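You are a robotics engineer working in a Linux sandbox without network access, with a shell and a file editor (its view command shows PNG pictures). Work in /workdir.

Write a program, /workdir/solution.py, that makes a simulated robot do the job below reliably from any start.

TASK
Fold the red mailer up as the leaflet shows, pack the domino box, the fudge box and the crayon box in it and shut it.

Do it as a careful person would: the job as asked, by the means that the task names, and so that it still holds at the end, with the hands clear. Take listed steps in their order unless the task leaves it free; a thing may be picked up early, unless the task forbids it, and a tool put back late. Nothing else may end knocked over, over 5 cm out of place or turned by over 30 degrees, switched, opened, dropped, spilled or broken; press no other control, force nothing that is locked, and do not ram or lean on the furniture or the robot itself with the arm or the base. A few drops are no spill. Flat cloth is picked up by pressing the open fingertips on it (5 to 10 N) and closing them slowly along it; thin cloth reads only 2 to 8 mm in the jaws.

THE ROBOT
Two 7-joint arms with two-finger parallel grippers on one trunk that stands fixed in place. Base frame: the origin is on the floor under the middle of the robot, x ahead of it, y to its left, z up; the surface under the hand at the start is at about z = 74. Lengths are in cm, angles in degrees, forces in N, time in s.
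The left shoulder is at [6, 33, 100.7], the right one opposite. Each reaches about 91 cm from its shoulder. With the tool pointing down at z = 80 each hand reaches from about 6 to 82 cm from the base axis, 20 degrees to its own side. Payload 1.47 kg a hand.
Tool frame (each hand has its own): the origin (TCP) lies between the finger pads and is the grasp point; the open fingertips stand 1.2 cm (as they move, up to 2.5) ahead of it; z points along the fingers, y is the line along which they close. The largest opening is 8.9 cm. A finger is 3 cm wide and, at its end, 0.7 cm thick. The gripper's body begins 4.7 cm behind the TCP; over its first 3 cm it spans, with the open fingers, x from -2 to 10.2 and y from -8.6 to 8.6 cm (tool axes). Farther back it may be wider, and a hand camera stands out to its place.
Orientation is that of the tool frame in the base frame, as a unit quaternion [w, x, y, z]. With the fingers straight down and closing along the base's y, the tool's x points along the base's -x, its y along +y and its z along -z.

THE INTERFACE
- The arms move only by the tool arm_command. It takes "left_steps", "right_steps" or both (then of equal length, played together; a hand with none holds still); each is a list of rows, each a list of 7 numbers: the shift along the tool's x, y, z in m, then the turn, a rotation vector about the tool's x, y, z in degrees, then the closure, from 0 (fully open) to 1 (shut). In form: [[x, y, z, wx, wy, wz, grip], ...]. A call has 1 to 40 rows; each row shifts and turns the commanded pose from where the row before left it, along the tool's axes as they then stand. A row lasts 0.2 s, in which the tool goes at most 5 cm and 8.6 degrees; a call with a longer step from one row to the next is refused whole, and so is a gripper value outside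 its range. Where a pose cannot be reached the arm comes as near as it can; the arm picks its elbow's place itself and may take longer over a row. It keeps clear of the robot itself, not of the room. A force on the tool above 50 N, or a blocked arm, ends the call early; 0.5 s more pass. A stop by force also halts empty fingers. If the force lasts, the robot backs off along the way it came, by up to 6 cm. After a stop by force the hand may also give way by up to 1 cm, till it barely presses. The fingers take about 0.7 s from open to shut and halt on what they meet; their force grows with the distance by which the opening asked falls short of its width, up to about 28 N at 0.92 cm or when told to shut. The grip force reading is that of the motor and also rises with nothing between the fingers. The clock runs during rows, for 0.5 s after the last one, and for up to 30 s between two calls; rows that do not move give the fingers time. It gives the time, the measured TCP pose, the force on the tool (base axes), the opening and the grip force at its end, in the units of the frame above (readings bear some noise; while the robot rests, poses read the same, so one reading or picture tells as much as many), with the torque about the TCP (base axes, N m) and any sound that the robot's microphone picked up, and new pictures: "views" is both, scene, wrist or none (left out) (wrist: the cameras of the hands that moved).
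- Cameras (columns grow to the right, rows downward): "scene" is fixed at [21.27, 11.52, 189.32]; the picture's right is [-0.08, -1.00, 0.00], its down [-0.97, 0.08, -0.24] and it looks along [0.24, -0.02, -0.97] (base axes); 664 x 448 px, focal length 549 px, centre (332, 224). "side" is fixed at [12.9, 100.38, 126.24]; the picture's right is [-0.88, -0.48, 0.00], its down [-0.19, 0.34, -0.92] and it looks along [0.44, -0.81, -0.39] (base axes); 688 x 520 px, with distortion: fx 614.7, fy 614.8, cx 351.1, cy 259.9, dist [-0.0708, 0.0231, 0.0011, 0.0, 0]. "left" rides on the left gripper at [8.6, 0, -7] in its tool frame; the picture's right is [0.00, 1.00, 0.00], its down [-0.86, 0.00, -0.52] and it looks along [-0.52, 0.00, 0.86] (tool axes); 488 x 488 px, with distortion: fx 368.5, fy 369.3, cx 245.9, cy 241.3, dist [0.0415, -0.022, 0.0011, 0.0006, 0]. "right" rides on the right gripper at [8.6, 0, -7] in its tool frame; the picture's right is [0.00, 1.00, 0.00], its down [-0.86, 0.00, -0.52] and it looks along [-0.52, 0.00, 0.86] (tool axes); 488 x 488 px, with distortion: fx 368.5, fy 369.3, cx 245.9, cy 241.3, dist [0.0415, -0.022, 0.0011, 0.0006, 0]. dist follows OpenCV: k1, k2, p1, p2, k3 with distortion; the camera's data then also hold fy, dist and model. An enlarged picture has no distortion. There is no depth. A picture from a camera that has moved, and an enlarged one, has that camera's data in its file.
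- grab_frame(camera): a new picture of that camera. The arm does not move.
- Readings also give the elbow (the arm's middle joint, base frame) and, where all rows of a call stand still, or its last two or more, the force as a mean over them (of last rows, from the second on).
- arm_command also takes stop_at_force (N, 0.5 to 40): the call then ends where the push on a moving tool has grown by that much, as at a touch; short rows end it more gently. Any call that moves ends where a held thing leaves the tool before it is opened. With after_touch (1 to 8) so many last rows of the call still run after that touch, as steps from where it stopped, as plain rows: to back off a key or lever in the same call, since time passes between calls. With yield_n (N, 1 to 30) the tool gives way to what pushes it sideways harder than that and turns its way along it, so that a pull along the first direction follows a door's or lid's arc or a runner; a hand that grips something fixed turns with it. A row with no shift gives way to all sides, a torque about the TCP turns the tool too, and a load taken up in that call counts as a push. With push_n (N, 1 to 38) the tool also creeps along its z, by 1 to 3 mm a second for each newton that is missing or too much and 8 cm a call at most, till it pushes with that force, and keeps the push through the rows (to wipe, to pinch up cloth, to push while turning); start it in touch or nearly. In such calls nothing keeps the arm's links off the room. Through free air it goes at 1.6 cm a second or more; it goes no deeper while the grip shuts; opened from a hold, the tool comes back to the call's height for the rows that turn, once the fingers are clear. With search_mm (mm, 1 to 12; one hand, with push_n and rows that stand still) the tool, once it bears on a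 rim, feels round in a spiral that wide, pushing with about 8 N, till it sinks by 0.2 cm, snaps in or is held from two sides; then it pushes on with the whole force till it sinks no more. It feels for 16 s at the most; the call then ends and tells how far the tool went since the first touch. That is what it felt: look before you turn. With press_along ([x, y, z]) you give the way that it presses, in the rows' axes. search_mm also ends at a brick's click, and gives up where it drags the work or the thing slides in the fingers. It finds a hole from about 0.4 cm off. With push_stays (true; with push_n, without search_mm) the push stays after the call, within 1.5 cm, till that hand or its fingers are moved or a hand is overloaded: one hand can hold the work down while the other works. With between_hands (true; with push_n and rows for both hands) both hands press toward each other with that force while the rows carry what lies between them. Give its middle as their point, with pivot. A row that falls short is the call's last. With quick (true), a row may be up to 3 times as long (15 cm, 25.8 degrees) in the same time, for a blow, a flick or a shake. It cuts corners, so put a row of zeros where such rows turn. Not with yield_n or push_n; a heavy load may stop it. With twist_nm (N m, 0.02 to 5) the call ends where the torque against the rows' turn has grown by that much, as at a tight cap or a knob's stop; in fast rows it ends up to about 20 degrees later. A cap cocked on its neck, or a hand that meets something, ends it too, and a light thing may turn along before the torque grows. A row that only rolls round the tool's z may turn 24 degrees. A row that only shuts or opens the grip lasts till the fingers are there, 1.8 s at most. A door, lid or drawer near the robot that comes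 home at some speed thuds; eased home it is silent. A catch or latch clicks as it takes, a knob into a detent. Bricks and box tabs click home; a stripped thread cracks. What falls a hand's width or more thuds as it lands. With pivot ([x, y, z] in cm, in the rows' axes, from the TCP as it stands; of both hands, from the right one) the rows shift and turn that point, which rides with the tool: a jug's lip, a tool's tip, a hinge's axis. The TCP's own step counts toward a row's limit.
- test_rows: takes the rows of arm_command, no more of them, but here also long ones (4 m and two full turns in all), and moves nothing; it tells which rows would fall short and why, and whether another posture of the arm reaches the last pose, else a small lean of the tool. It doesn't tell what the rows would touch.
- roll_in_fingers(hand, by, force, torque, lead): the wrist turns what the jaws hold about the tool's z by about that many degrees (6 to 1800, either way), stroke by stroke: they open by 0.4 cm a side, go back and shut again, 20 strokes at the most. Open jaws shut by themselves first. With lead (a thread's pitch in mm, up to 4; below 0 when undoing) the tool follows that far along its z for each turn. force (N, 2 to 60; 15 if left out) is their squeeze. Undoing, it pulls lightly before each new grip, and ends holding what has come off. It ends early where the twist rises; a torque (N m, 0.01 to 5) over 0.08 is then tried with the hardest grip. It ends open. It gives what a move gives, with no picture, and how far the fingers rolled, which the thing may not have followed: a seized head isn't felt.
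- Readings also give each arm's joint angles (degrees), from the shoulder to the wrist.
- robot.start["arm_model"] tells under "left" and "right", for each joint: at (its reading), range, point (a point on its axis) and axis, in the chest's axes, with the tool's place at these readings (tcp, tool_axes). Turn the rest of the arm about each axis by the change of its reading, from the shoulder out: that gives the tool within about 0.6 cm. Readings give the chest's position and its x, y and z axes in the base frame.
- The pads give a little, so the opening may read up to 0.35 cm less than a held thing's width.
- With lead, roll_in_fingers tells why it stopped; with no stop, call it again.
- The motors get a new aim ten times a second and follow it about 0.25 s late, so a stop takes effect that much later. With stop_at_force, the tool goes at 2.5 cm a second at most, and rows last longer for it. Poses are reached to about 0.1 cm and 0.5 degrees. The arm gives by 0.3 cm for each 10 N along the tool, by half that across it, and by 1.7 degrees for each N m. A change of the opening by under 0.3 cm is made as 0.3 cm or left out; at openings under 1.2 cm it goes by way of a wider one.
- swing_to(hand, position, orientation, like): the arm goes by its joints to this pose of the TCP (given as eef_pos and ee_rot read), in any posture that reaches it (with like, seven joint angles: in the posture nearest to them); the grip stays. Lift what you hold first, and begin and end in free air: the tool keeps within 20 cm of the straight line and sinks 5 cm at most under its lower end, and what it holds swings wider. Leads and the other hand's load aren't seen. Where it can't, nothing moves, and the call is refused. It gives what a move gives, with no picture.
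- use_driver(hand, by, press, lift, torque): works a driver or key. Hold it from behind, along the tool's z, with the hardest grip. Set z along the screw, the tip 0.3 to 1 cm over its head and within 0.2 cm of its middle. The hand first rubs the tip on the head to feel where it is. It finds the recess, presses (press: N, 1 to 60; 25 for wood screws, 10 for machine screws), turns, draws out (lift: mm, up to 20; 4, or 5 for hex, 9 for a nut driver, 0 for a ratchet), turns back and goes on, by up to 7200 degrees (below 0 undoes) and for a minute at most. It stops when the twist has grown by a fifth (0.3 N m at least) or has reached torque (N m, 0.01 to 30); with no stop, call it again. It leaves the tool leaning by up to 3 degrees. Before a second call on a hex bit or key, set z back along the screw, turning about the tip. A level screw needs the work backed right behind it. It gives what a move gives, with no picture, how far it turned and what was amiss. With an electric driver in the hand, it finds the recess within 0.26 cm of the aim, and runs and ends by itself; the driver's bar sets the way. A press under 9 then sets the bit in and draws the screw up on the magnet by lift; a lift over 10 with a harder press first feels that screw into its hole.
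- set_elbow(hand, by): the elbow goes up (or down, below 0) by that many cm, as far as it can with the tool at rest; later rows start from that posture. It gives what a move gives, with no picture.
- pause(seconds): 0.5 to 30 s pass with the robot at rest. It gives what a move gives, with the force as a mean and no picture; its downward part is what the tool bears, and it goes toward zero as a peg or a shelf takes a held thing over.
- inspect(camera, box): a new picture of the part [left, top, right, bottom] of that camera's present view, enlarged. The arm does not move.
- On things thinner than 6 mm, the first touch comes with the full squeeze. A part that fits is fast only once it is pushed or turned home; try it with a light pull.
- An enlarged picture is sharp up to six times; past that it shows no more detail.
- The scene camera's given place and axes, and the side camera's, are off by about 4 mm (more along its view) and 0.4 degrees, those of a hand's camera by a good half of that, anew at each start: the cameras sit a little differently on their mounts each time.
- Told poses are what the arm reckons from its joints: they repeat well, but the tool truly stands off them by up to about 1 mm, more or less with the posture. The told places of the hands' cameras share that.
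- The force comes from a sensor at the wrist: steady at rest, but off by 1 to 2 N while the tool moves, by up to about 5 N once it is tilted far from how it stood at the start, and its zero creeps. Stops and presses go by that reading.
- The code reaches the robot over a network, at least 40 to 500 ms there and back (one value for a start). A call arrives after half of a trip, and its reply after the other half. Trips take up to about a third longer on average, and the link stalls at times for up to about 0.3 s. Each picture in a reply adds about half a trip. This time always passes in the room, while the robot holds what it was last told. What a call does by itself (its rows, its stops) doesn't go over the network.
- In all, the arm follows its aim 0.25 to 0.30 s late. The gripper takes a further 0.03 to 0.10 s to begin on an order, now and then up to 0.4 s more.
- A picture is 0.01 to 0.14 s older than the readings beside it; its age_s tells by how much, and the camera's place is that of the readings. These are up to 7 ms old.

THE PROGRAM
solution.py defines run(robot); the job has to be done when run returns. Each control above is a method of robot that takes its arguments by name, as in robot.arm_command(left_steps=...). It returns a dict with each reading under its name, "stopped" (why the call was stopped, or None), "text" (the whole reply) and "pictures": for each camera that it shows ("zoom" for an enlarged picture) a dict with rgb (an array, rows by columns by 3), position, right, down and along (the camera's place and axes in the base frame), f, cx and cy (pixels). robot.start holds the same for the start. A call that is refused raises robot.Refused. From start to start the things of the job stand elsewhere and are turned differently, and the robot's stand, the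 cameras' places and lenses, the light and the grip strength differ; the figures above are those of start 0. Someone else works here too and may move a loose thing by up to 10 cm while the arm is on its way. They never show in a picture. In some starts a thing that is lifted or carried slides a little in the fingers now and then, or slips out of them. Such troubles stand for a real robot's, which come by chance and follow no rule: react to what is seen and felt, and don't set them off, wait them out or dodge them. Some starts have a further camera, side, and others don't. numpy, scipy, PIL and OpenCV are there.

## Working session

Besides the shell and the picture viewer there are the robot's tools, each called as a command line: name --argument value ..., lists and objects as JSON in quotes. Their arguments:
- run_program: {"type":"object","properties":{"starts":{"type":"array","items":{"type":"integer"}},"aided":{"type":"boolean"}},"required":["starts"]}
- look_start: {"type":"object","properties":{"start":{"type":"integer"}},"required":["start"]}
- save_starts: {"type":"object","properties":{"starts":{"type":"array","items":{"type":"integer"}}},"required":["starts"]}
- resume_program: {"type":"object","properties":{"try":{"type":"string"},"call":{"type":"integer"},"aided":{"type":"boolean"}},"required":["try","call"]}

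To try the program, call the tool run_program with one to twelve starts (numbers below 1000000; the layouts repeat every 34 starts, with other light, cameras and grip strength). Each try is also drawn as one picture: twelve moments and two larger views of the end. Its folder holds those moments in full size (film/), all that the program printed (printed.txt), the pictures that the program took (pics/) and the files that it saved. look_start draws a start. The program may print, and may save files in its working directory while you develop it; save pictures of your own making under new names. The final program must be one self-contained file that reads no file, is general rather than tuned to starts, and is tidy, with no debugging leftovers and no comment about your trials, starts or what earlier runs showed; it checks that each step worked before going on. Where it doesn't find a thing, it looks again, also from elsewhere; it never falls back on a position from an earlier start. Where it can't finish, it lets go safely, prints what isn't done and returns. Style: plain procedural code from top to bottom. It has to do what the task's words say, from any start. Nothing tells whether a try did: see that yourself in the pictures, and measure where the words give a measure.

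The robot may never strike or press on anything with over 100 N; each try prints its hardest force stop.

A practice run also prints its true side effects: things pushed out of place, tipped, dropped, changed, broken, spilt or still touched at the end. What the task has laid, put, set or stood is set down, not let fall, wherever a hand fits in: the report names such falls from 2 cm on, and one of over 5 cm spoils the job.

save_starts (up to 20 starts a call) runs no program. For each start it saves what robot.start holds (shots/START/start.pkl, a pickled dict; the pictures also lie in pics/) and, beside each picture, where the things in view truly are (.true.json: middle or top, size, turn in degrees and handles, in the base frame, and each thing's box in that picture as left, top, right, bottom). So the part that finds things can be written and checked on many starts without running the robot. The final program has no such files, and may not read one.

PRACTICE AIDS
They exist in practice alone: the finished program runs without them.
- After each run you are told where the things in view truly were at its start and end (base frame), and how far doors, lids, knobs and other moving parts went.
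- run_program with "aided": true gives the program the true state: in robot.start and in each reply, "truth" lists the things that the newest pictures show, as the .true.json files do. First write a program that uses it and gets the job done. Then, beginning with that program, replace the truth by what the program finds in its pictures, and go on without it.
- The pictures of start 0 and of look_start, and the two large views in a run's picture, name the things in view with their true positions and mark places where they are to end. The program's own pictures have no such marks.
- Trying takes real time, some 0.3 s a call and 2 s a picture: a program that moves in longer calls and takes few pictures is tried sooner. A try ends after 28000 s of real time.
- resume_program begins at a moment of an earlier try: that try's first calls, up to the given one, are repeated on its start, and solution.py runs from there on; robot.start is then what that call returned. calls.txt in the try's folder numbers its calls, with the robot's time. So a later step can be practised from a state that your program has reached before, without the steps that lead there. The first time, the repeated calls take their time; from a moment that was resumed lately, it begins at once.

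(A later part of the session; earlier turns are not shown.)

```bash
cd /workdir && wc -l src/* && cat src/1_*.py src/2_*.py
```

```text
  153 src/1_model.py
  196 src/2_motion.py
  303 src/3_vision.py
  117 src/4_boxes.py
  118 src/5_blank.py
  255 src/6_fold.py
  154 src/7_run.py
 1296 total
"""Fold the red mailer, pack the domino, fudge and crayon boxes in it and shut it.

Lengths are in cm, angles in degrees. A "place" is (x, y, yaw) of a frame on the table. The
mailer's frame lies under the middle of its floor, x to its right side, y toward its lid.
A hand's "pose" is (x, y, z, lean, pitch, roll, gap) of the point between its fingertips in the
frame job.place, mirrored for the left hand, so that x always counts toward the hand's own side.
Lean tips the gripper's body toward +x and pitch toward +y. The hand's camera is on the +y side
at roll 0, on the -x side at 90 and on the -y side at 180.
"""
import itertools
import re
from functools import partial
from types import SimpleNamespace

import cv2
import numpy as np
from scipy.optimize import least_squares
from scipy.spatial.transform import Rotation

LEFT, RIGHT = -1, 1
SIDE = {LEFT: "left", RIGHT: "right"}
POSE_FIELDS = ("x", "y", "z", "lean", "pitch", "roll", "gap")
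TABLE_Z = 74.0
FULL_GAP = 8.88
FACING = -90.0  # yaw of the mailer with its front wall toward the robot
ROBOT_STAND_X = 18.0
BEST_WORK_PLACE = (47.0, 0.0)
OVERHANG = 2.4  # of the front wall beyond the table's edge, to get a finger under it
UPRIGHT_ELBOW = [-21, -14, -9, 123, -2, 70, -110]

# The table is mapped from above, MAP_SCALE pixels to the cm, rows along x, columns along y.
MAP_CORNER = np.array([5.0, -85.0])
MAP_SHAPE = (240, 350)
MAP_SCALE = 2
OUTLINE_MARGIN = 4  # pixels; it keeps an outline from being matched to an inner crease

BOXES = {"domino box": (11.5, 5.2, "green"),
         "fudge box": (10.5, 4.4, "blue"),
         "crayon box": (9.5, 5.0, "yellow")}
BOX_HEIGHT = 1.6

# The mailer, measured to the middle of the card.
CARD = 0.3
LOOSE, HELD = 35, 5  # how far a crease may stand off the angle that is expected
HALF_WIDTH, HALF_DEPTH = 8.32, 5.15
FRONT_HEIGHT, LID_HINGE_Z, LID_LENGTH, SIDE_LENGTH = 7.28, 7.47, 9.95, 15.3
EAR = [(8, 5.45), (12.25, 5.45), (12.68, 5.87), (12.68, 10.65), (10.2, 12.1), (8.15, 12.2)]
WING = [(7.2, 12.67), (8.2, 12.8), (9.24, 13.1), (10.2, 13.6), (11.3, 14.4), (12.54, 15.65),
        (13.55, 16.95), (13.55, 19.5), (7.2, 21.77)]
TUCK = [(6.72, 22.42), (6.7, 26.9), (6.55, 27.7), (6.12, 28.38), (5.4, 28.9), (4.4, 29.1)]

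job = SimpleNamespace()


# ---------------------------------------------------------------- geometry

def cos(angle):
    return np.cos(np.radians(angle))


def sin(angle):
    return np.sin(np.radians(angle))


def bearing(vector):
    return np.degrees(np.arctan2(vector[1], vector[0]))


def wrapped(angle, near=0.0):
    """The same angle, within half a turn of `near`."""
    return near + (angle - near + 180) % 360 - 180


def yaw_matrix(yaw):
    return np.array([[cos(yaw), -sin(yaw), 0], [sin(yaw), cos(yaw), 0], [0, 0, 1]])


def to_base(points, place):
    """Points of a frame on the table, with or without z, in the robot's base frame."""
    n = np.shape(points)[-1]
    return points @ yaw_matrix(place[2])[:n, :n].T + [place[0], place[1], TABLE_Z][:n]


def from_base(points, place):
    n = np.shape(points)[-1]
    return np.subtract(points, [place[0], place[1], TABLE_Z][:n]) @ yaw_matrix(place[2])[:n, :n]


def rectangle(x0, x1, y0, y1):
    return np.array([(x0, y0), (x1, y0), (x1, y1), (x0, y1)], float)


def along_edges(polygon, step=2.0):
    corners = np.array(polygon, float)
    return np.vstack([np.linspace(a, b, int(np.linalg.norm(b - a) / step) + 1, endpoint=False)
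                      for a, b in zip(corners, np.roll(corners, -1, axis=0))])


def prism(polygon, z0, z1):
    return np.array([(x, y, z) for z in (z0, z1) for x, y in polygon])


def mailer_panels():
    """name: (panel it hangs on, a point of the crease, the crease's axis, outline when flat)"""
    def symmetric(half):
        return half + [(-x, y) for x, y in reversed(half)]

    panels = {"floor": (None, (0, 0), (1, 0), symmetric([(8.32, -5.15), (8.32, 5.15)])),
              "front": ("floor", (0, -5.15), (-1, 0), symmetric([(8, -5.15), (8, -12.43)])),
              "back": ("floor", (0, 5.15), (1, 0), symmetric([(8, 5.15), (8, 12.47)])),
              "lid": ("back", (0, 12.47), (1, 0), symmetric([(7.2, 12.47), (7.2, 22.42)])),
              "tuck": ("lid", (0, 22.42), (1, 0), symmetric(TUCK))}
    for sign, side in SIDE.items():
        flaps = [("front ear", "front", [(x, -y) for x, y in EAR]),
                 ("back ear", "back", EAR),
                 ("wing", "lid", WING),
                 ("outer", "floor", rectangle(8.32, 15.62, -5.3, 5.3)),
                 ("top", f"{side} outer", rectangle(15.62, 16.31, -4.9, 4.9)),
                 ("inner", f"{side} top",
                  [(16.31, -4.87), (23.33, -4.55), (23.33, 4.55), (16.31, 4.87)])]
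        for name, parent, outline in flaps:
            panels[f"{side} {name}"] = (parent, (sign * outline[0][0], 0), (0, -sign),
                                        [(sign * x, y) for x, y in outline])
    return panels


PANELS = mailer_panels()
BLANK = [np.array(panel[3]) for panel in PANELS.values()]


def mailer_solids(place, folds):
    """The corners of every panel in the base frame, with the creases at the given angles."""
    frames = {None: (np.eye(3), np.array([0, 0, CARD / 2]))}
    solids = []
    for name, (parent, point, axis, outline) in PANELS.items():
        turn, shift = frames[parent]
        fold = cv2.Rodrigues(np.append(axis, 0) * np.radians(folds.get(name, 0)))[0]
        point = np.append(point, 0)
        turn, shift = frames[name] = turn @ fold, shift + turn @ (point - fold @ point)
        solids.append(to_base(prism(outline, -CARD / 2, CARD / 2) @ turn.T + shift, place))
    return solids


def box_outline(name, margin=0.0):
    half_length, half_width = BOXES[name][0] / 2 + margin, BOXES[name][1] / 2 + margin
    return rectangle(-half_length, half_length, -half_width, half_width)


def require(condition, trouble):
    if not condition:
        raise RuntimeError(trouble)


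# ---------------------------------------------------------------- moving the hands

def pose(x, y, z, lean=0, pitch=0, roll=90, gap=0):
    return np.array([x, y, z, lean, pitch, roll, gap], float)


def changed(old, **fields):
    return np.array([fields.get(name, value) for name, value in zip(POSE_FIELDS, old)], float)


def shifted(old, **fields):
    return old + [fields.get(name, 0) for name in POSE_FIELDS]


def mirrored(hand, own):
    return own * [hand, 1, 1, hand, 1, hand, 1]


def tool_axes(at):
    tilt = Rotation.from_euler("XYZ", [-at[4], at[3], at[5]], degrees=True).as_matrix()
    return tilt[:, [1, 0, 2]] * [1, 1, -1]


def tool_angles(axes, roll_near):
    """Lean, pitch and roll of a tool with these axes."""
    x, y, z = Rotation.from_matrix(axes[:, [1, 0, 2]] * [1, 1, -1]).as_euler("XYZ", degrees=True)
    return y, -x, wrapped(z, roll_near)


def tip_length(gap):
    """How far the fingertips stand ahead of the TCP: they swing on an arc as they close."""
    return 5.5 * sin(98.55 - 48.7 * gap / FULL_GAP) - 2.99


def with_jaws(at, gap):
    """The pose that results when only the jaws move."""
    tips = at[:3] + tool_axes(at)[:, 2] * (tip_length(gap) - tip_length(at[6]))
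    return pose(*tips, *at[3:6], gap)


def drawn_back(at, distance):
    """The pose with the fingers drawn back along their length."""
    return pose(*(at[:3] - distance * tool_axes(at)[:, 2]), *at[3:])


def tcp_of(hand, at, place):
    at = mirrored(hand, at)
    axes = yaw_matrix(place[2]) @ tool_axes(at)
    return to_base(at[:3], place) - axes[:, 2] * tip_length(at[6]), axes


def pose_of(hand, position, axes, gap):
    tips = from_base(position + axes[:, 2] * tip_length(gap), job.place)
    angles = tool_angles(yaw_matrix(-job.place[2]) @ axes, job.roll[hand] - job.place[2])
    return mirrored(hand, pose(*tips, *angles, gap))


def reading(hand, name):
    return job.reply[f"{SIDE[hand]}_{name}"]


def measured_tcp(hand):
    return (np.array(reading(hand, "eef_pos"), float),
            Rotation.from_quat(np.roll(reading(hand, "ee_rot"), -1)).as_matrix())


def measured(hand):
    return pose_of(hand, *measured_tcp(hand), reading(hand, "finger_gap"))


def aimed(hand):
    return pose_of(hand, *job.aim[hand], job.gap[hand])


def shoulder(hand):
    return np.array([6.0, -33.0 * hand, 100.7])


def spare_reach(hand, at, place):
    """How much farther the arm could stretch with the hand at this pose."""
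    position, axes = tcp_of(hand, at, place)
    arm = position - shoulder(hand)
    along = arm @ axes[:, 2]
    across = np.linalg.norm(arm - along * axes[:, 2])
    return 64.3 - np.hypot(along - 25.5, across - 7.6)


def row_to(hand, at, place):
    """The row of arm_command that takes the hand's aim to this pose."""
    (old_position, old_axes), (position, axes) = job.aim[hand], tcp_of(hand, at, place)
    job.aim[hand], job.gap[hand], job.roll[hand] = (position, axes), at[6], hand * at[5] + place[2]
    turn = Rotation.from_matrix(old_axes.T @ axes).as_rotvec(degrees=True)
    closure = np.clip(1 - at[6] / FULL_GAP, 0, 1)
    return np.r_[(position - old_position) @ old_axes / 100, turn, closure].tolist()


def move_hands(hands, stations, step=3.0, touch=None):
    """Go through stations of (place, a pose for each hand) in rows of at most `step` cm.

    With `touch` (N) the move ends where it meets that force, and then returns True.
    """
    path = [np.concatenate([job.place] + [aimed(hand) for hand in hands])]
    for station in stations:
        goal = np.concatenate(station)
        frame, poses = (goal - path[-1])[:3], (goal - path[-1])[3:].reshape(-1, 7)
        way = (np.linalg.norm(poses[:, :3], axis=1).max() + np.linalg.norm(frame[:2])
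               + 0.3 * abs(frame[2]))
        turn = np.abs(poses[:, 3:6]).sum(axis=1).max() + abs(frame[2])
        path.extend(np.linspace(path[-1], goal, int(max(way / step, turn / 8)) + 2)[1:])
    path = path[1:]
    options = {"stop_at_force": touch} if touch else {}
    restarts = 0
    while path:
        rows = {f"{SIDE[hand]}_steps": [row_to(hand, point[3 + 7 * i:10 + 7 * i], point[:3])
                                        for point in path[:40]] for i, hand in enumerate(hands)}
        job.reply = job.robot.arm_command(**rows, **options)
        text = job.reply["text"]
        job.clicks += len(re.findall(r"heard:.*click", text))
        cut = re.search(r"(?:stopped in|out of reach.*?) rows? (\d+)", text)
        done = int(cut.group(1)) if cut else min(40, len(path))
        last = path[done - 1]
        job.place = last[:3]
        if cut or job.reply["stopped"]:
            for i, hand in enumerate(hands):
                job.aim[hand], job.roll[hand] = measured_tcp(hand), hand * last[8 + 7 * i] + last[2]
            if touch and "as much as was asked" in text:
                return True
            restarts += 1
            require("left the tool" in text and restarts < 4,
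                    job.reply["stopped"] or "a pose is out of the arm's reach")
            done -= 1
        path = path[done:]
    return False


def move(hand, *poses, step=3.0, touch=None):
    return move_hands([hand], [(job.place, at) for at in poses], step, touch)


def nudge(hand, step=1.0, **fields):
    move(hand, shifted(aimed(hand), **fields), step=step)


def swing(hand, at, place, like):
    position, axes = tcp_of(hand, changed(at, gap=job.gap[hand]), place)
    job.reply = job.robot.swing_to(
        hand=SIDE[hand], position=position.tolist(), like=list(like),
        orientation=np.roll(Rotation.from_matrix(axes).as_quat(), 1).tolist())
    job.aim[hand], job.roll[hand] = (position, axes), hand * at[5] + place[2]


def settle(hand):
    """Rows are relative, so in free air take out whatever error they have gathered."""
    error = np.abs(measured(hand) - aimed(hand))
    if error[:3].max() > 0.15 or error[3:6].max() > 0.6:
        swing(hand, aimed(hand), job.place, reading(hand, "joint angles"))


def travel(hand, *poses):
    """Move through free air."""
    move(hand, *poses)
    settle(hand)


def park(*hands):
    """Take free hands up and back beside the robot, out of the scene camera's way."""
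    for hand in hands:
        if aimed(hand)[2] < 18:
            move(hand, changed(aimed(hand), z=18))
        swing(hand, pose(58, 0, 26), (24, 0, FACING), UPRIGHT_ELBOW)


def set_jaws(hand, gap):
    """Move the jaws alone and return the opening that they reach."""
    move(hand, with_jaws(aimed(hand), gap))
    return reading(hand, "finger_gap")


def pinch(hand, part, bear_down=0.3):
    """Shut the jaws on a part of the mailer; bearing down steadies it on the table."""
    require(set_jaws(hand, 0) > 0.12, f"the fingers missed the {part}")
    nudge(hand, z=-bear_down)


def hold_down(hand, at, depth):
    """Press the card to the table with the closed fingertips."""
    z = CARD + np.abs(tool_axes(at)[2, :2]) @ (1.45, 0.55)
    travel(hand, changed(at, z=z + 3))
    move(hand, changed(at, z=z - depth), step=0.4)


def let_go(hand, gap=3.0):
    set_jaws(hand, gap)
    travel(hand, drawn_back(aimed(hand), 9))
```

```bash
cd /workdir && cat src/5_*.py src/7_*.py
```

```text
# ---------------------------------------------------------------- laying the blank ready

def plan_route(view):
    """The blank's way to the table's edge, turning where there is room, and where to fold it."""
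    points = map_points()
    blocked = np.float32((view.clearance < 2.5) | (points[..., 0] < ROBOT_STAND_X))

    def nearest_free(shape, wish):
        cost = (np.linalg.norm(points - wish, axis=-1) + 1e4 * mean_under(blocked, shape)
                + 1e3 * (points[..., 0] < view.edge + 8))
        return points.reshape(-1, 2)[cost.argmin()]

    work_place = np.append(nearest_free(stencil(BLANK, FACING, 30), BEST_WORK_PLACE), FACING)
    start = np.append(job.mailer[:2], wrapped(job.mailer[2], FACING))
    middle = np.array([0.0, 5.0])
    yaws = np.linspace(start[2], FACING, int(abs(start[2] - FACING) / 4) + 2)
    swept = np.max([stencil([panel - middle for panel in BLANK], yaw, 26) for yaw in yaws], axis=0)
    centre = nearest_free(swept, np.clip(to_base(middle, start), (0, -10), (52, 10)))
    turn = [np.append(centre - to_base(middle, (0, 0, yaw)), yaw) for yaw in yaws]
    end = (view.edge + HALF_DEPTH + FRONT_HEIGHT - OVERHANG, work_place[1], FACING)
    route = np.vstack([np.linspace(start, turn[0], 8), turn, np.linspace(turn[-1], end, 8)])
    return route, work_place


def plan_stroke(route):
    """The part of the route that one hold can cover, and the two fingers' poses for it.

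    The fingers stand in opposite corners between an ear and a side flap. Those corners are
    alike after half a turn, which serves while the blank points away from the robot.
    """
    to_go = route[:, 2] - FACING
    if abs(to_go[0]) > 94:
        route = route[np.abs(to_go) > 84] - [0, 0, 180 * np.sign(to_go[0])]
    diagonal = -1 if route[:, 2].mean() > FACING else 1
    fingers = []
    for hand in SIDE:
        options = [pose(13.4, 6.9 * diagonal * hand, 0.09 - 0.5 * sin(lean), lean, roll=0)
                   for lean in (0, -10, -20)]
        options = [at for at in options if all(
            spare_reach(hand, shifted(at, x=2.3, y=2.3 * diagonal * hand, z=6), place) > 1
            for place in route)]
        require(options, "the mailer is out of reach")
        fingers.append(options[0])
    return route, fingers


def is_still_at(place):
    seen = fit_mailer(scene_picture(place), place)
    return seen and np.all(np.abs(seen.place - place) < (0.7, 0.7, 3))


def slide_blank(route):
    """Push the blank along the route with two fingers. Tells whether it got to the end."""
    stroke, fingers = plan_stroke(route)
    trim = np.zeros(2)

    def cage(place, out=0.0, up=0.0):
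        return (place, *(shifted(at, x=out, y=out * np.sign(at[1]), z=up + extra)
                         for at, extra in zip(fingers, trim)))

    def too_high_by():
        return np.array([measured(hand)[2] - at[2] for hand, at in zip(SIDE, fingers)])

    job.place = stroke[0]
    for hand, at in zip(SIDE, cage(job.place, 2.3, 6)[1:]):
        travel(hand, at)
    if not is_still_at(route[0]):
        return False
    move_hands(SIDE, [cage(job.place, 2.3, 0.7)], step=1.5)
    trim -= too_high_by() - 0.7
    move_hands(SIDE, [cage(job.place, 2.3)], step=0.1)
    if too_high_by().max() > 0.16 or not is_still_at(route[0]):
        return False
    move_hands(SIDE, [cage(job.place)], step=0.4)
    for stretch in np.array_split(stroke, 5):
        trim -= too_high_by().clip(-0.1, 0.1)  # the fingertips skim the table without rubbing
        move_hands(SIDE, [cage(place) for place in stretch], step=0.9)
    move_hands(SIDE, [cage(job.place, -0.1)])
    centre = np.mean([mirrored(hand, measured(hand))[:2] for hand in SIDE], axis=0)
    old_offset = job.scene_offset
    arrived = (len(stroke) == len(route)
               and calibrate_scene_camera(np.append(to_base(centre, job.place), FACING)))
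    edge_shift = (job.scene_offset - old_offset) * [1, 0, 0]
    move_hands(SIDE, [cage(job.place + edge_shift), cage(job.place + edge_shift, 1, 0.1)], step=0.4)
    move_hands(SIDE, [cage(job.place, 2.3, 6)])
    return arrived


def under_front(angle, depth=1.4):
    """Open jaws with the front wall's edge, raised to this angle, lying on the lower finger."""
    tilt = min(37, 90 - angle)
    y = -HALF_DEPTH - FRONT_HEIGHT * cos(angle) - CARD / 2 * sin(angle)
    z = CARD / 2 + FRONT_HEIGHT * sin(angle) - CARD / 2 * cos(angle)
    return pose(3.5, y + depth * sin(tilt) + 3 * cos(tilt),
                z - depth * cos(tilt) + 3 * sin(tilt), pitch=-tilt, gap=6)


def lay_blank_ready():
    """Make room, then pin the flat blank at the table's edge with its front wall overhanging."""
    for _ in range(14):
        view = survey(list(BOXES))
        view.boxes.update(search_with_hands([name for name in BOXES if name not in view.boxes]))
        route, job.work_place = plan_route(view)
        swept = distance_from(sum(drawn(BLANK, place) for place in route)) < 2
        busy = np.float32(swept) + work_area(job.work_place)
        in_the_way = [name for name, place in view.boxes.items()
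                      if (drawn([box_outline(name)], place) * busy).any()]
        if in_the_way:
            put_aside(in_the_way, view, busy)
        elif slide_blank(route):
            travel(LEFT, shifted(under_front(0), x=10, y=-2, z=9),
                   shifted(under_front(0), y=-1.6, z=6))
            hold_down(RIGHT, pose(3, -1, 0, lean=40, roll=0), 0.7)
            if is_still_at(job.place):
                return
    raise RuntimeError("the blank doesn't get to the table's edge")


# ---------------------------------------------------------------- packing and shutting

def lower_into_mailer(grasp, layer):
    """Set a held box down on what the mailer holds already. Tells whether it got there."""
    hand = grasp.hand
    above = pose(0, -0.1, 9.2, gap=job.gap[hand])
    way_in = [changed(above, x=26, y=-6, z=3), changed(above, x=19, y=-4, z=3),
              changed(above, x=16.5, y=-4), changed(above, y=-4), above]
    rest = grasp.grip[2] + CARD + layer * BOX_HEIGHT
    deepest = max(rest, 2.3)  # there the fingers' linkage meets the walls
    nudge(hand, z=2.5)
    job.place = job.mailer
    move(hand, way_in[0], step=2)
    if holds(grasp) and track_mailer():
        move(hand, *way_in[1:], changed(above, z=deepest + 1.5), step=2.5)
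        if holds(grasp):
            move(hand, changed(above, z=rest - 0.6), step=0.3, touch=5)
        if holds(grasp) and measured(hand)[2] < deepest + 0.8:
            set_jaws(hand, BOXES[grasp.name][1] + 0.5)
            way_out = changed(aimed(hand), z=12)
            move(hand, way_out, changed(way_out, y=-5), changed(way_out, x=24, y=-5), step=2)
            return True
        move(hand, *way_in[::-1], step=2)
    set_down(grasp, grasp.place)
    return False


def seen_inside(name):
    """Whether the box's colour shows in the mailer's opening, as when it has slipped in."""
    job.place = job.mailer
    travel(RIGHT, pose(20, -8, 24, roll=180), pose(0, -2, 24, pitch=15, roll=180))
    picture = hand_picture(RIGHT)
    park(RIGHT)
    colour = from_above(picture, colour_masks(picture), 3)[BOXES[name][2]]
    return colour[drawn([rectangle(-7, 7, -5, 5)], job.mailer) > 0].mean() > 0.08


def pack_box(name):
    """Put one box in the mailer. One that can't be taken from straight above is moved first."""
    layer = list(BOXES).index(name)
    for _ in range(7):
        view = survey(list(BOXES)[layer:])
        if name not in view.boxes:
            if seen_inside(name):
                return
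            view.boxes.update(search_with_hands([name]))
            require(name in view.boxes, f"the {name} can't be found")
        grasp = plan_grasp(name, view.boxes)
        if grasp and grasp.upright:
            grasp = pick_up(grasp, view.boxes)
            if grasp and lower_into_mailer(grasp, layer):
                return
        else:
            put_aside([name] if grasp else list(view.boxes), view, work_area(job.mailer))
    raise RuntimeError(f"the {name} doesn't go in")


def over_ridge(lid, tuck):
    """One fingertip on the tuck flap and the other on the lid, for these angles of the two."""
    flap = lid + tuck
    ridge = np.array([HALF_DEPTH - LID_LENGTH * sin(lid), LID_HINGE_Z + LID_LENGTH * cos(lid)])
    first = (ridge + 4 * np.array([-sin(flap), cos(flap)])
             + CARD / 2 * np.array([cos(flap), sin(flap)])
             + (np.interp(flap, (75, 105), (0.6, 0)), 0))
    on_lid = ridge + 4.7 * np.array([sin(lid), -cos(lid)]) + CARD / 2 * np.array([cos(lid), sin(lid)])
    span = on_lid - first if lid >= 40 else np.array([5, np.interp(lid, (0, 25), (1.3, 0))])
    return pose(1, *(first + span / 2 + (0, 0.3)), 15, -bearing(span), 90, np.linalg.norm(span))


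def shut_lid():
    """Steady the mailer with one hand; with the other steer the tuck flap in and press the lid."""
    def pressing(lid):
        return pose(0, HALF_DEPTH - 6 * sin(lid) - 2.85, LID_HINGE_Z + 6 * cos(lid) - 0.63,
                    pitch=-15, gap=6)

    survey([])
    job.place = job.mailer
    follow_mailer()
    brace = pose(7.9, -1, 10, lean=70, roll=0)
    travel(LEFT, changed(brace, x=20, y=-3, z=14), brace)
    move(LEFT, changed(brace, z=7.4), step=0.2)
    lid = min(job.folds["lid"], 45) - 9
    path = [over_ridge(angle, np.interp(angle, np.maximum((-50, -20, 0, 25, 40), lid),
                                        (52, 60, 72, 95, 116)))
            for angle in np.linspace(lid - 1, 60, 30)]
    travel(RIGHT, changed(path[0], x=22, z=24), changed(path[0], x=16), path[0])
    move(RIGHT, *path, step=0.6)
    move(RIGHT, *map(pressing, (66, 75, 85, 90, 92)), step=0.3)
    nudge(RIGHT, step=0.5, z=6)
    nudge(LEFT, z=5)
    park(LEFT)
    travel(RIGHT, pose(16, 0, 12, lean=65, gap=FULL_GAP))
    job.folds.update(lid=90, tuck=90)
    seen = fit_mailer(hand_picture(RIGHT), job.place)
    if not seen or seen.folds["lid"] < 80:
        job.folds.update(lid=35, tuck=55)
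        raise RuntimeError("the lid has sprung open again")


# What is done, by which function, and how often it may be tried.
STEPS = [("laying the blank ready", lay_blank_ready, 3),
         ("raising the front wall", raise_front, 1),
         ("raising the back wall", raise_back, 1),
         ("folding the ears in", stand_walls, 1),
         ("closing the left wall", close_left_side, 1),
         ("closing the right wall", close_right_side, 1),
         ("folding the lid's wings", fold_wings, 1),
         ("folding the tuck flap", crease_tuck, 1),
         *((f"packing the {name}", partial(pack_box, name), 2) for name in BOXES),
         ("shutting the lid", shut_lid, 2)]


def begin(robot):
    job.robot, job.reply = robot, robot.start
    job.place = np.array([*BEST_WORK_PLACE, FACING])
    job.aim = {hand: measured_tcp(hand) for hand in SIDE}
    job.gap = {hand: reading(hand, "finger_gap") for hand in SIDE}
    job.roll = {hand: 180 * hand + FACING for hand in SIDE}
    job.folds, job.springy = {}, {}
    job.clicks, job.scene_offset = 0, np.zeros(3)


def withdraw():
    """Let go of whatever is held and take the hands clear."""
    def release(hand):
        if aimed(hand)[2] < 25:
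            let_go(hand, min(FULL_GAP, reading(hand, "finger_gap") + 1.5))

    for hand in sorted(SIDE, key=lambda hand: -aimed(hand)[0]):
        for action in (release, park):
            try:
                action(hand)
            except (RuntimeError, job.robot.Refused) as trouble:
                print(f"The {SIDE[hand]} hand is hindered: {trouble}")


def attempt(name, step):
    try:
        step()
    except (RuntimeError, job.robot.Refused) as trouble:
        print(f"Trouble while {name}: {trouble}.")
        withdraw()
        return False
    return True


def run(robot):
    begin(robot)
    for number, (name, step, tries) in enumerate(STEPS):
        if not any(attempt(name, step) for _ in range(tries)):
            print("Not done:", ", ".join(left[0] for left in STEPS[number:]))
            return
    withdraw()
    print("The mailer is folded, packed and shut.")
```

```bash
cd /workdir && cat src/3_*.py src/4_*.py
```

```text
# ---------------------------------------------------------------- seeing

def project(picture, points):
    """Pixel positions of base frame points."""
    rays = points - np.array(picture["position"])
    depth = np.maximum(rays @ picture["along"], 1e-3)
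    x, y = rays @ picture["right"] / depth, rays @ picture["down"] / depth
    if picture.get("dist") is not None:
        k1, k2, p1, p2, k3 = picture["dist"]
        x, y = np.clip(x, -1, 1), np.clip(y, -1, 1)
        r2 = x * x + y * y
        radial = 1 + r2 * (k1 + r2 * (k2 + r2 * k3))
        x, y = (x * radial + 2 * p1 * x * y + p2 * (r2 + 2 * x * x),
                y * radial + 2 * p2 * x * y + p1 * (r2 + 2 * y * y))
    return np.stack([picture["cx"] + picture["f"] * x - 0.5,
                     picture["cy"] + picture.get("fy", picture["f"]) * y - 0.5], axis=-1)


def corrected(picture):
    return dict(picture, position=picture["position"] + job.scene_offset)


def scene_picture(around=None, radius=30):
    """The scene camera's whole view, or the part around a place, enlarged."""
    if around is None:
        job.scene = job.robot.grab_frame(camera="scene")["pictures"]["scene"]
        return corrected(job.scene)
    ring = [(radius * cos(angle), 6 + radius * sin(angle)) for angle in range(0, 360, 30)]
    pixels = project(job.scene, to_base(prism(ring, 0, 10), around))
    size = job.scene["rgb"].shape[1::-1]
    box = np.clip([pixels.min(axis=0), pixels.max(axis=0)], 0, size).astype(int).ravel().tolist()
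    return corrected(job.robot.inspect(camera="scene", box=box)["pictures"]["zoom"])


def hand_picture(hand):
    return job.robot.grab_frame(camera=SIDE[hand])["pictures"][SIDE[hand]]


def colour_masks(picture):
    """Sort the pixels by their colour relative to the table's wood, which cancels the light."""
    rgb = cv2.GaussianBlur(picture["rgb"].astype(np.float32), (0, 0), 0.9) + 4
    warm, gold = np.log(rgb[..., 0] / rgb[..., 1]), np.log(rgb[..., 1] / rgb[..., 2])
    wood = (warm > 0.05) & (warm < 0.42) & (gold > 0.14) & (gold < 0.6) & (rgb[..., 1] > 60)
    require(wood.sum() > 500, "the table is not in view")
    warm, gold = warm - np.median(warm[wood]), gold - np.median(gold[wood])
    wood_near = cv2.blur(np.float32(wood), (121, 121))
    light = rgb[..., 1] * (wood_near + 0.01) / (cv2.blur(rgb[..., 1] * wood, (121, 121))
                                                + 0.01 * np.median(rgb[..., 1][wood]))
    glare = (light > 1.22) & (rgb[..., 1] > 205)
    table = ((warm > -0.12) & (warm < 0.18) & (gold > -0.14) & (gold < 0.28)
             & (warm + gold > -0.21) & (light > 0.35) & ~glare)
    red = (warm > 0.27) & (gold < 0.15)
    contrast = cv2.morphologyEx(np.log(rgb + 16), cv2.MORPH_GRADIENT, np.ones((3, 3), np.uint8))
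    return {"table": table, "red": red, "glare": glare, "edges": contrast.max(axis=2) > 0.14,
            "green": (warm < -0.33) & (gold > -0.36),
            "blue": (gold < -0.55) & (warm < -0.3),
            "yellow": (gold > 0.28) & (warm < 0.2),
            "other": ~table & ~red & (light > 0.55)}


def map_cells(points):
    """Row and column indices of the table map for base frame points."""
    cells = np.rint((points - MAP_CORNER) * MAP_SCALE).astype(int)
    return tuple(np.clip(cells[..., i], 0, MAP_SHAPE[i] - 1) for i in range(2))


def map_points():
    return np.moveaxis(np.indices(MAP_SHAPE), 0, -1) / MAP_SCALE + MAP_CORNER


def from_above(picture, masks, height=0.0):
    """The picture's masks as maps of the table."""
    points = np.dstack([map_points(), np.full(MAP_SHAPE, TABLE_Z + height)])
    pixels = project(picture, points).clip(-9, 9999).astype(np.float32)
    return {name: cv2.remap(mask.astype(np.float32), pixels, None, cv2.INTER_LINEAR)
            for name, mask in masks.items()}


def drawn(polygons, place, shape=MAP_SHAPE, corner=MAP_CORNER):
    """A map that is 1 where the polygons lie when their frame is at this place."""
    image = np.zeros(shape, np.float32)
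    for polygon in polygons:
        cells = (to_base(polygon, place) - corner)[:, ::-1] * MAP_SCALE
        cv2.fillPoly(image, [np.rint(cells * 16).astype(np.int32)], 1, shift=4)
    return image


def stencil(polygons, yaw, radius):
    return drawn(polygons, (0, 0, yaw), (2 * radius * MAP_SCALE + 1,) * 2, -radius)


def mean_under(image, kernel):
    return cv2.filter2D(image, -1, kernel / kernel.sum(), borderType=cv2.BORDER_CONSTANT)


def distance_from(mask):
    return cv2.distanceTransform(np.uint8(mask < 0.5), cv2.DIST_L2, 5) / MAP_SCALE


def best_place(scores, yaws):
    index, row, column = np.unravel_index(np.argmax(scores), np.shape(scores))
    return scores[index][row, column], np.append(map_points()[row, column], yaws[index])


def outline_pixels(thing, table):
    """Points OUTLINE_MARGIN outside the mask's outline, where that is bare table."""
    smooth = cv2.GaussianBlur(thing.astype(np.float32), (0, 0), 1.5)
    contours = cv2.findContours(np.uint8(smooth > 0.5), cv2.RETR_LIST, cv2.CHAIN_APPROX_NONE)[0]
    points = np.vstack([c[::3, 0] for c in contours if len(c) > 40] + [np.zeros((0, 2), int)])
    outward = -np.stack(np.gradient(smooth)[::-1], axis=-1)[points[:, 1], points[:, 0]]
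    outward /= np.linalg.norm(outward, axis=1, keepdims=True) + 1e-9
    keep = np.ones(len(points), bool)
    for distance, mask in ((-3, thing), (4, table), (7, table)):
        probe = np.rint(points + distance * outward).astype(int)
        probe = probe.clip(0, np.subtract(thing.shape[::-1], 1))
        keep &= mask[probe[:, 1], probe[:, 0]]
    return (points + (OUTLINE_MARGIN + 0.5) * outward)[keep]


def outside_by(picture, pixels, solids):
    """How far each pixel lies outside the joint silhouette of some convex solids, in pixels."""
    distances = []
    for solid in solids:
        corners = project(picture, solid)
        hull = corners[cv2.convexHull(corners.astype(np.float32), returnPoints=False)[:, 0]]
        edges = np.roll(hull, -1, axis=0) - hull
        normals = edges[:, ::-1] * [1, -1] / (np.linalg.norm(edges, axis=1, keepdims=True) + 1e-9)
        normals = np.vstack([normals, np.eye(2), -np.eye(2)]).T
        distances.append((pixels @ normals - (hull @ normals).max(axis=0)).max(axis=1))
    return np.min(distances, axis=0)


def fit_outline(picture, pixels, solids_at, guess, leeway):
    """Adjust a model's values until its silhouette runs along the outline pixels.

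    Returns the values, the length of outline that agrees with them and its share of the whole.
    """
    values = guess = np.array(guess, float)
    if len(pixels) < 10:
        return values, 0.0, 0.0
    depth = (np.append(guess[:2], TABLE_Z) - picture["position"]) @ picture["along"]
    pixel_size = depth / picture["f"]

    def misfit(trial):
        off = outside_by(picture, pixels, solids_at(trial)) - OUTLINE_MARGIN
        return np.append(off * pixel_size, 0.3 * (trial - guess) / leeway)

    for tolerance in (0.8, 0.25, 0.1):
        values = least_squares(misfit, values, loss="cauchy", f_scale=tolerance, x_scale=leeway,
                               bounds=(guess - leeway, guess + leeway), ftol=1e-3, max_nfev=15).x
    agrees = np.abs(misfit(values)[:len(pixels)]) < 0.35
    return values, agrees.sum() * 3 * pixel_size, agrees.mean()


def fit_mailer(picture, guess, *creases):
    """The mailer's place and its folds, with the springy ones measured; None if it isn't there."""
    creases = {**job.springy, **dict.fromkeys(creases, LOOSE)}

    def folds_of(values):
        return {**job.folds, **dict(zip(creases, values[3:]))}

    def red_faces(values):
        return [min(np.split(solid, 2), key=lambda face: np.linalg.norm(face - picture["position"]))
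                for solid in mailer_solids(values[:3], folds_of(values))]

    masks = colour_masks(picture)
    pixels = outline_pixels(masks["red"], masks["table"])
    start = np.array([*guess, *(job.folds[name] for name in creases)])
    leeway = np.array([5, 5, 20, *creases.values()])
    best = fit_outline(picture, pixels, red_faces, start, leeway)
    for change in itertools.product(np.diag(leeway)[3:], (-0.3, 0.3)):
        if best[2] < 0.93:
            trial = fit_outline(picture, pixels, red_faces, start + np.multiply(*change), leeway)
            best = max(best, trial, key=lambda fit: fit[1])
    fitted, length, share = best
    if length < 15 or share < 0.6:
        return None
    return SimpleNamespace(place=fitted[:3], folds=folds_of(fitted), share=share)


def track_mailer(*creases):
    """Bring job.place and job.folds up to date; tell whether the mailer looks as it should."""
    seen = fit_mailer(scene_picture(job.place, 25), job.place, *creases)
    if seen:
        job.place, job.folds = seen.place, seen.folds
    return bool(seen)


def calibrate_scene_camera(place):
    """With the mailer held at a known place, take out the scene camera's mounting error."""
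    seen = fit_mailer(scene_picture(place), place)
    if not seen or np.linalg.norm(seen.place[:2] - place[:2]) > 3:
        return False
    job.scene_offset = job.scene_offset + np.append(place[:2] - seen.place[:2], 0)
    return True


def find_mailer(picture):
    """Look for the mailer where it was folded, then search the whole table for its shape."""
    fits = [fit_mailer(scene_picture(job.mailer, 25), job.mailer)] if job.folds else []
    maps = from_above(picture, colour_masks(picture), FRONT_HEIGHT if job.folds else 0)
    plan = [cv2.convexHull(solid[:, :2].astype(np.float32))[:, 0]
            for solid in mailer_solids((0, 0, 0), job.folds)]
    yaws = FACING + (np.arange(-42, 43, 6) if job.folds else np.arange(-180, 180, 6))
    scores = np.array([mean_under(maps["red"] - maps["table"], stencil(plan, yaw, 30))
                       for yaw in yaws])
    while len(fits) < 5 and not any(seen and seen.share > 0.85 for seen in fits):
        guess = best_place(scores, yaws)[1]
        fits.append(fit_mailer(scene_picture(guess), guess))
        scores[np.abs(wrapped(yaws - guess[2])) < 20] -= 1
    best = max(filter(None, fits), key=lambda seen: seen.share, default=None)
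    return best and best.place


def find_boxes(picture, names):
    """The places of those of the named boxes that lie on the table in this picture."""
    masks = colour_masks(picture)
    maps = from_above(picture, masks, BOX_HEIGHT / 2)
    yaws = np.arange(0, 180, 10)
    scores = {}
    for name in names:
        colour = maps[BOXES[name][2]]
        rivals = sum(maps[box[2]] for box in BOXES.values()) - colour
        pale = np.maximum(colour, np.maximum(0.75 * maps["glare"], 0.6 * maps["other"]) - rivals)
        ground = (maps["table"] + maps["red"] + rivals).clip(0, 1)
        scores[name] = []
        for yaw in yaws:
            inner, edge, outer = (stencil([box_outline(name, margin)], yaw, 9)
                                  for margin in (-0.4, 0.4, 1.6))
            alone = mean_under(ground, outer - edge) * (mean_under(maps["table"], outer - edge) > 0.25)
            outlined = (mean_under(maps["edges"], edge - inner)
                        * (1 - mean_under(maps["red"] + rivals, inner)))
            washed_out = np.maximum(mean_under(pale, inner), 0.75 * outlined) * alone ** 2
            scores[name].append(np.maximum(mean_under(colour, inner), washed_out) * alone)
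    found = {}
    vacant = 1 - drawn([rectangle(-9.5, 9.5, -6.5, 15)], job.mailer) * bool(job.folds)
    while scores:
        best = {name: best_place(np.array(score) * vacant, yaws) for name, score in scores.items()}
        name = max(best, key=lambda candidate: best[candidate][0])
        score, guess = best[name]
        del scores[name]
        if score > 0.42:
            vacant *= 1 - drawn([box_outline(name, 1.5)], guess)
            found[name] = guess
    pixels = outline_pixels(~masks["table"] & ~masks["red"], masks["table"])
    return {name: fit_box(picture, pixels, name, guess) for name, guess in found.items()}


def fit_box(picture, pixels, name, guess):
    def solids_at(place):
        return [to_base(prism(box_outline(name), 0, BOX_HEIGHT), place)]

    surround = to_base(prism(box_outline(name, 1), 0, BOX_HEIGHT), guess)
    near = pixels[outside_by(picture, pixels, [surround]) < OUTLINE_MARGIN]
    place, length, _ = fit_outline(picture, near, solids_at, guess, np.array([3, 3, 27]))
    return place if length > 12 else guess


def find_table_edge(table):
    """The x of the table's near edge, from the columns of the map where it can be seen."""
    solid = cv2.morphologyEx(table, cv2.MORPH_OPEN, np.ones((8, 4), np.uint8)) > 0.5
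    solid &= np.abs(map_points()[..., 1]) < 45
    starts = np.sort(solid.argmax(axis=0)[solid.any(axis=0)]) / MAP_SCALE + MAP_CORNER[0]
    alike = np.abs(starts[:, None] - starts) < 1.1
    straight = np.flatnonzero(alike.sum(axis=1) > 15 * MAP_SCALE)
    require(len(straight), "the table's edge is not in view")
    return starts[straight][starts[straight] < starts[straight[0]] + 2.1].mean() - 0.5 / MAP_SCALE


def search_with_hands(names):
    """Look for boxes with the hands' cameras, from high above the table."""
    found = {}
    for hand, side, ahead in itertools.product(SIDE, (45, 20), (35, 52)):
        if len(found) < len(names):
            swing(hand, pose(side, 0, 36, pitch=-15, roll=180 if side < 30 else 140),
                  (ahead, 0, FACING), UPRIGHT_ELBOW)
            found = {**find_boxes(hand_picture(hand), names), **found}
            park(hand)
    return found


def survey(names):
    """Park the hands and look over the table for the mailer, the named boxes and free room."""
    park(LEFT, RIGHT)
    for _ in range(3):
        picture = scene_picture()
        mailer = find_mailer(picture)
        if mailer is not None:
            break
    require(mailer is not None, "the mailer can't be found")
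    job.mailer = mailer
    boxes = find_boxes(picture, names)
    table = from_above(picture, colour_masks(picture))["table"]
    edge = find_table_edge(table)
    flat = drawn(BLANK, mailer) * (not job.folds) + sum(drawn([box_outline(name)], place)
                                                        for name, place in boxes.items())
    unknown = np.uint8((table < 0.5) & (distance_from(flat) > 1.2))
    unknown = cv2.morphologyEx(unknown, cv2.MORPH_OPEN, np.ones((7, 7), np.uint8))
    return SimpleNamespace(
        boxes=boxes, edge=edge, room=distance_from(unknown),
        clearance=distance_from(unknown * (map_points()[..., 0] > edge + 30)))


# ---------------------------------------------------------------- handling the boxes

def clear_of_mailer(hand, at, place):
    """Whether the open gripper stays off the folded mailer."""
    if not job.folds or np.linalg.norm(place[:2] - job.mailer[:2]) > 30:
        return True
    position, axes = tcp_of(hand, at, place)
    points = np.vstack([along_edges(solid) for solid in mailer_solids(job.mailer, job.folds)])
    x, y, z = ((points - position) @ axes).T
    in_fingers = (abs(x) < 2.5) & (abs(y) < np.minimum(9, at[6] / 2 + 3 - 0.8 * z))
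    in_body = (z < -4.5) & (x > -4.5) & (x < 11) & (abs(y) < 5.5)
    return not (in_fingers | in_body).any()


def plan_grasp(name, boxes, hands=tuple(SIDE)):
    """The plainest grasp across a box's width that is in reach and clear of other things."""
    width = BOXES[name][1]
    others = np.vstack([to_base(along_edges(box_outline(other), 0.5), place)
                        for other, place in boxes.items() if other != name] + [[[0, 0]]])
    best = None
    for lean, skew, pitch, offset, hand, flip in itertools.product(
            (0, 15, 25, 35, 45, 52), (0, -12, 12, -24, 24), (0, -6, 6), (0, -2.5, 2.5),
            hands, (0, 180)):
        yaw = wrapped(boxes[name][2] + flip + skew, FACING - 70 * hand)
        wrist_turn = abs(yaw - FACING + 70 * hand)
        detour = lean / 10 + abs(skew) / 6 + abs(pitch) / 2 + abs(offset)
        cost = detour + wrist_turn / 200 + abs(boxes[name][1] + 33 * hand) / 60
        if wrist_turn > 115 or (best and cost > best.cost):
            continue
        place = np.append(to_base(np.array([offset, 0]), boxes[name]), yaw)
        z = 0.4 + 1.4 * sin(lean) + (width / 2 + 0.6) * abs(sin(pitch))
        grip = pose(0, 0, z, lean, pitch, 90, width)
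        beside = np.abs(from_base(others, place))
        gap = min([8.5, *(2 * (beside[beside[:, 0] < 2.2 + lean / 30, 1] - 1.6))])
        reach = min(spare_reach(hand, drawn_back(grip, distance), place) for distance in (0, 22))
        cost += 3 * max(0, 2 - reach)
        if (reach > 0.4 and gap > (width + 3 * abs(sin(skew))) / cos(skew) + 1.2
                and (not best or cost < best.cost)
                and clear_of_mailer(hand, with_jaws(grip, gap), place)):
            best = SimpleNamespace(name=name, hand=hand, place=place, grip=grip, cost=cost,
                                   opened=with_jaws(grip, gap), upright=detour == 0)
    return best


def holds(grasp):
    """Whether the jaws stand at the box's width; a slanted grasp may leave it a little askew."""
    extra = reading(grasp.hand, "finger_gap") - BOXES[grasp.name][1]
    return -0.55 < extra < (0.35 if grasp.upright else 1.1)


def pick_up(grasp, boxes):
    """Take a close look at a box and grip it. Returns the grasp made, or None if it failed."""
    name, hand = grasp.name, grasp.hand
    job.place = grasp.place
    travel(hand, drawn_back(grasp.opened, 22), drawn_back(grasp.opened, 10))
    seen = find_boxes(hand_picture(hand), [name])
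    if seen and np.linalg.norm(seen[name][:2] - boxes[name][:2]) < 4:
        grasp = plan_grasp(name, {**boxes, **seen}, [hand])
        if grasp:
            job.place = grasp.place
            move(hand, drawn_back(grasp.opened, 5))
            if not move(hand, grasp.opened, step=0.5, touch=8):
                set_jaws(hand, BOXES[name][1] - 1.2)
                if holds(grasp):
                    return grasp
            let_go(hand, grasp.opened[6])
    park(hand)
    return None


def set_down(grasp, place):
    """Carry a held box to a place on the table, just above the other boxes, and let go of it."""
    hand = grasp.hand
    move(hand, changed(aimed(hand), z=max(aimed(hand)[2], grasp.grip[2] + 2.3)), step=1)
    if holds(grasp):
        move_hands([hand], [(place, aimed(hand))], step=2)
    if holds(grasp):
        move(hand, with_jaws(grasp.grip, job.gap[hand]), step=0.4, touch=6)
    let_go(hand, BOXES[grasp.name][1] + 2)
    park(hand)


def free_spot(grasp, view, busy):
    """Where the hand can put a box so that it is out of the way and easy to take again."""
    points, hand = map_points(), grasp.hand
    others = sum((drawn([box_outline(name)], place) for name, place in view.boxes.items()
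                  if name != grasp.name), np.zeros(MAP_SHAPE))
    blocked = np.float32((view.room < 2.5) | (distance_from(busy) < 1.5)
                         | (distance_from(others) < 5))
    stretch = np.linalg.norm(points - shoulder(hand)[:2], axis=-1)
    handy = (stretch > 30) & (stretch < 63) & (points[..., 1] * hand < -12)
    score = (np.minimum(view.room, 8) - 0.3 * np.linalg.norm(points - (50, -40 * hand), axis=-1)
             - 1e3 * ~handy)
    outline = box_outline(grasp.name) + [from_base(view.boxes[grasp.name][:2], grasp.place)[0], 0]
    yaws = [FACING - 90 * hand, FACING]
    value, spot = best_place([score - 1e4 * mean_under(blocked, stencil([outline], yaw, 10))
                              for yaw in yaws], yaws)
    require(value > -500, f"there is no room to put the {grasp.name} aside")
    return spot


def put_aside(names, view, busy):
    """Move the easiest of the named boxes to a free spot."""
    grasps = [grasp for grasp in (plan_grasp(name, view.boxes) for name in names) if grasp]
    require(grasps, f"the {names[0]} is out of reach")
    grasp = min(grasps, key=lambda candidate: candidate.cost)
    free_spot(grasp, view, busy)
    grasp = pick_up(grasp, view.boxes)
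    if grasp:
        set_down(grasp, free_spot(grasp, view, busy))


def work_area(place):
    """The part of the table over which the hands pass low while they fold the mailer."""
    return drawn([rectangle(-31, 31, -14, 13), rectangle(-29, 17, 13, 31)], place)
```

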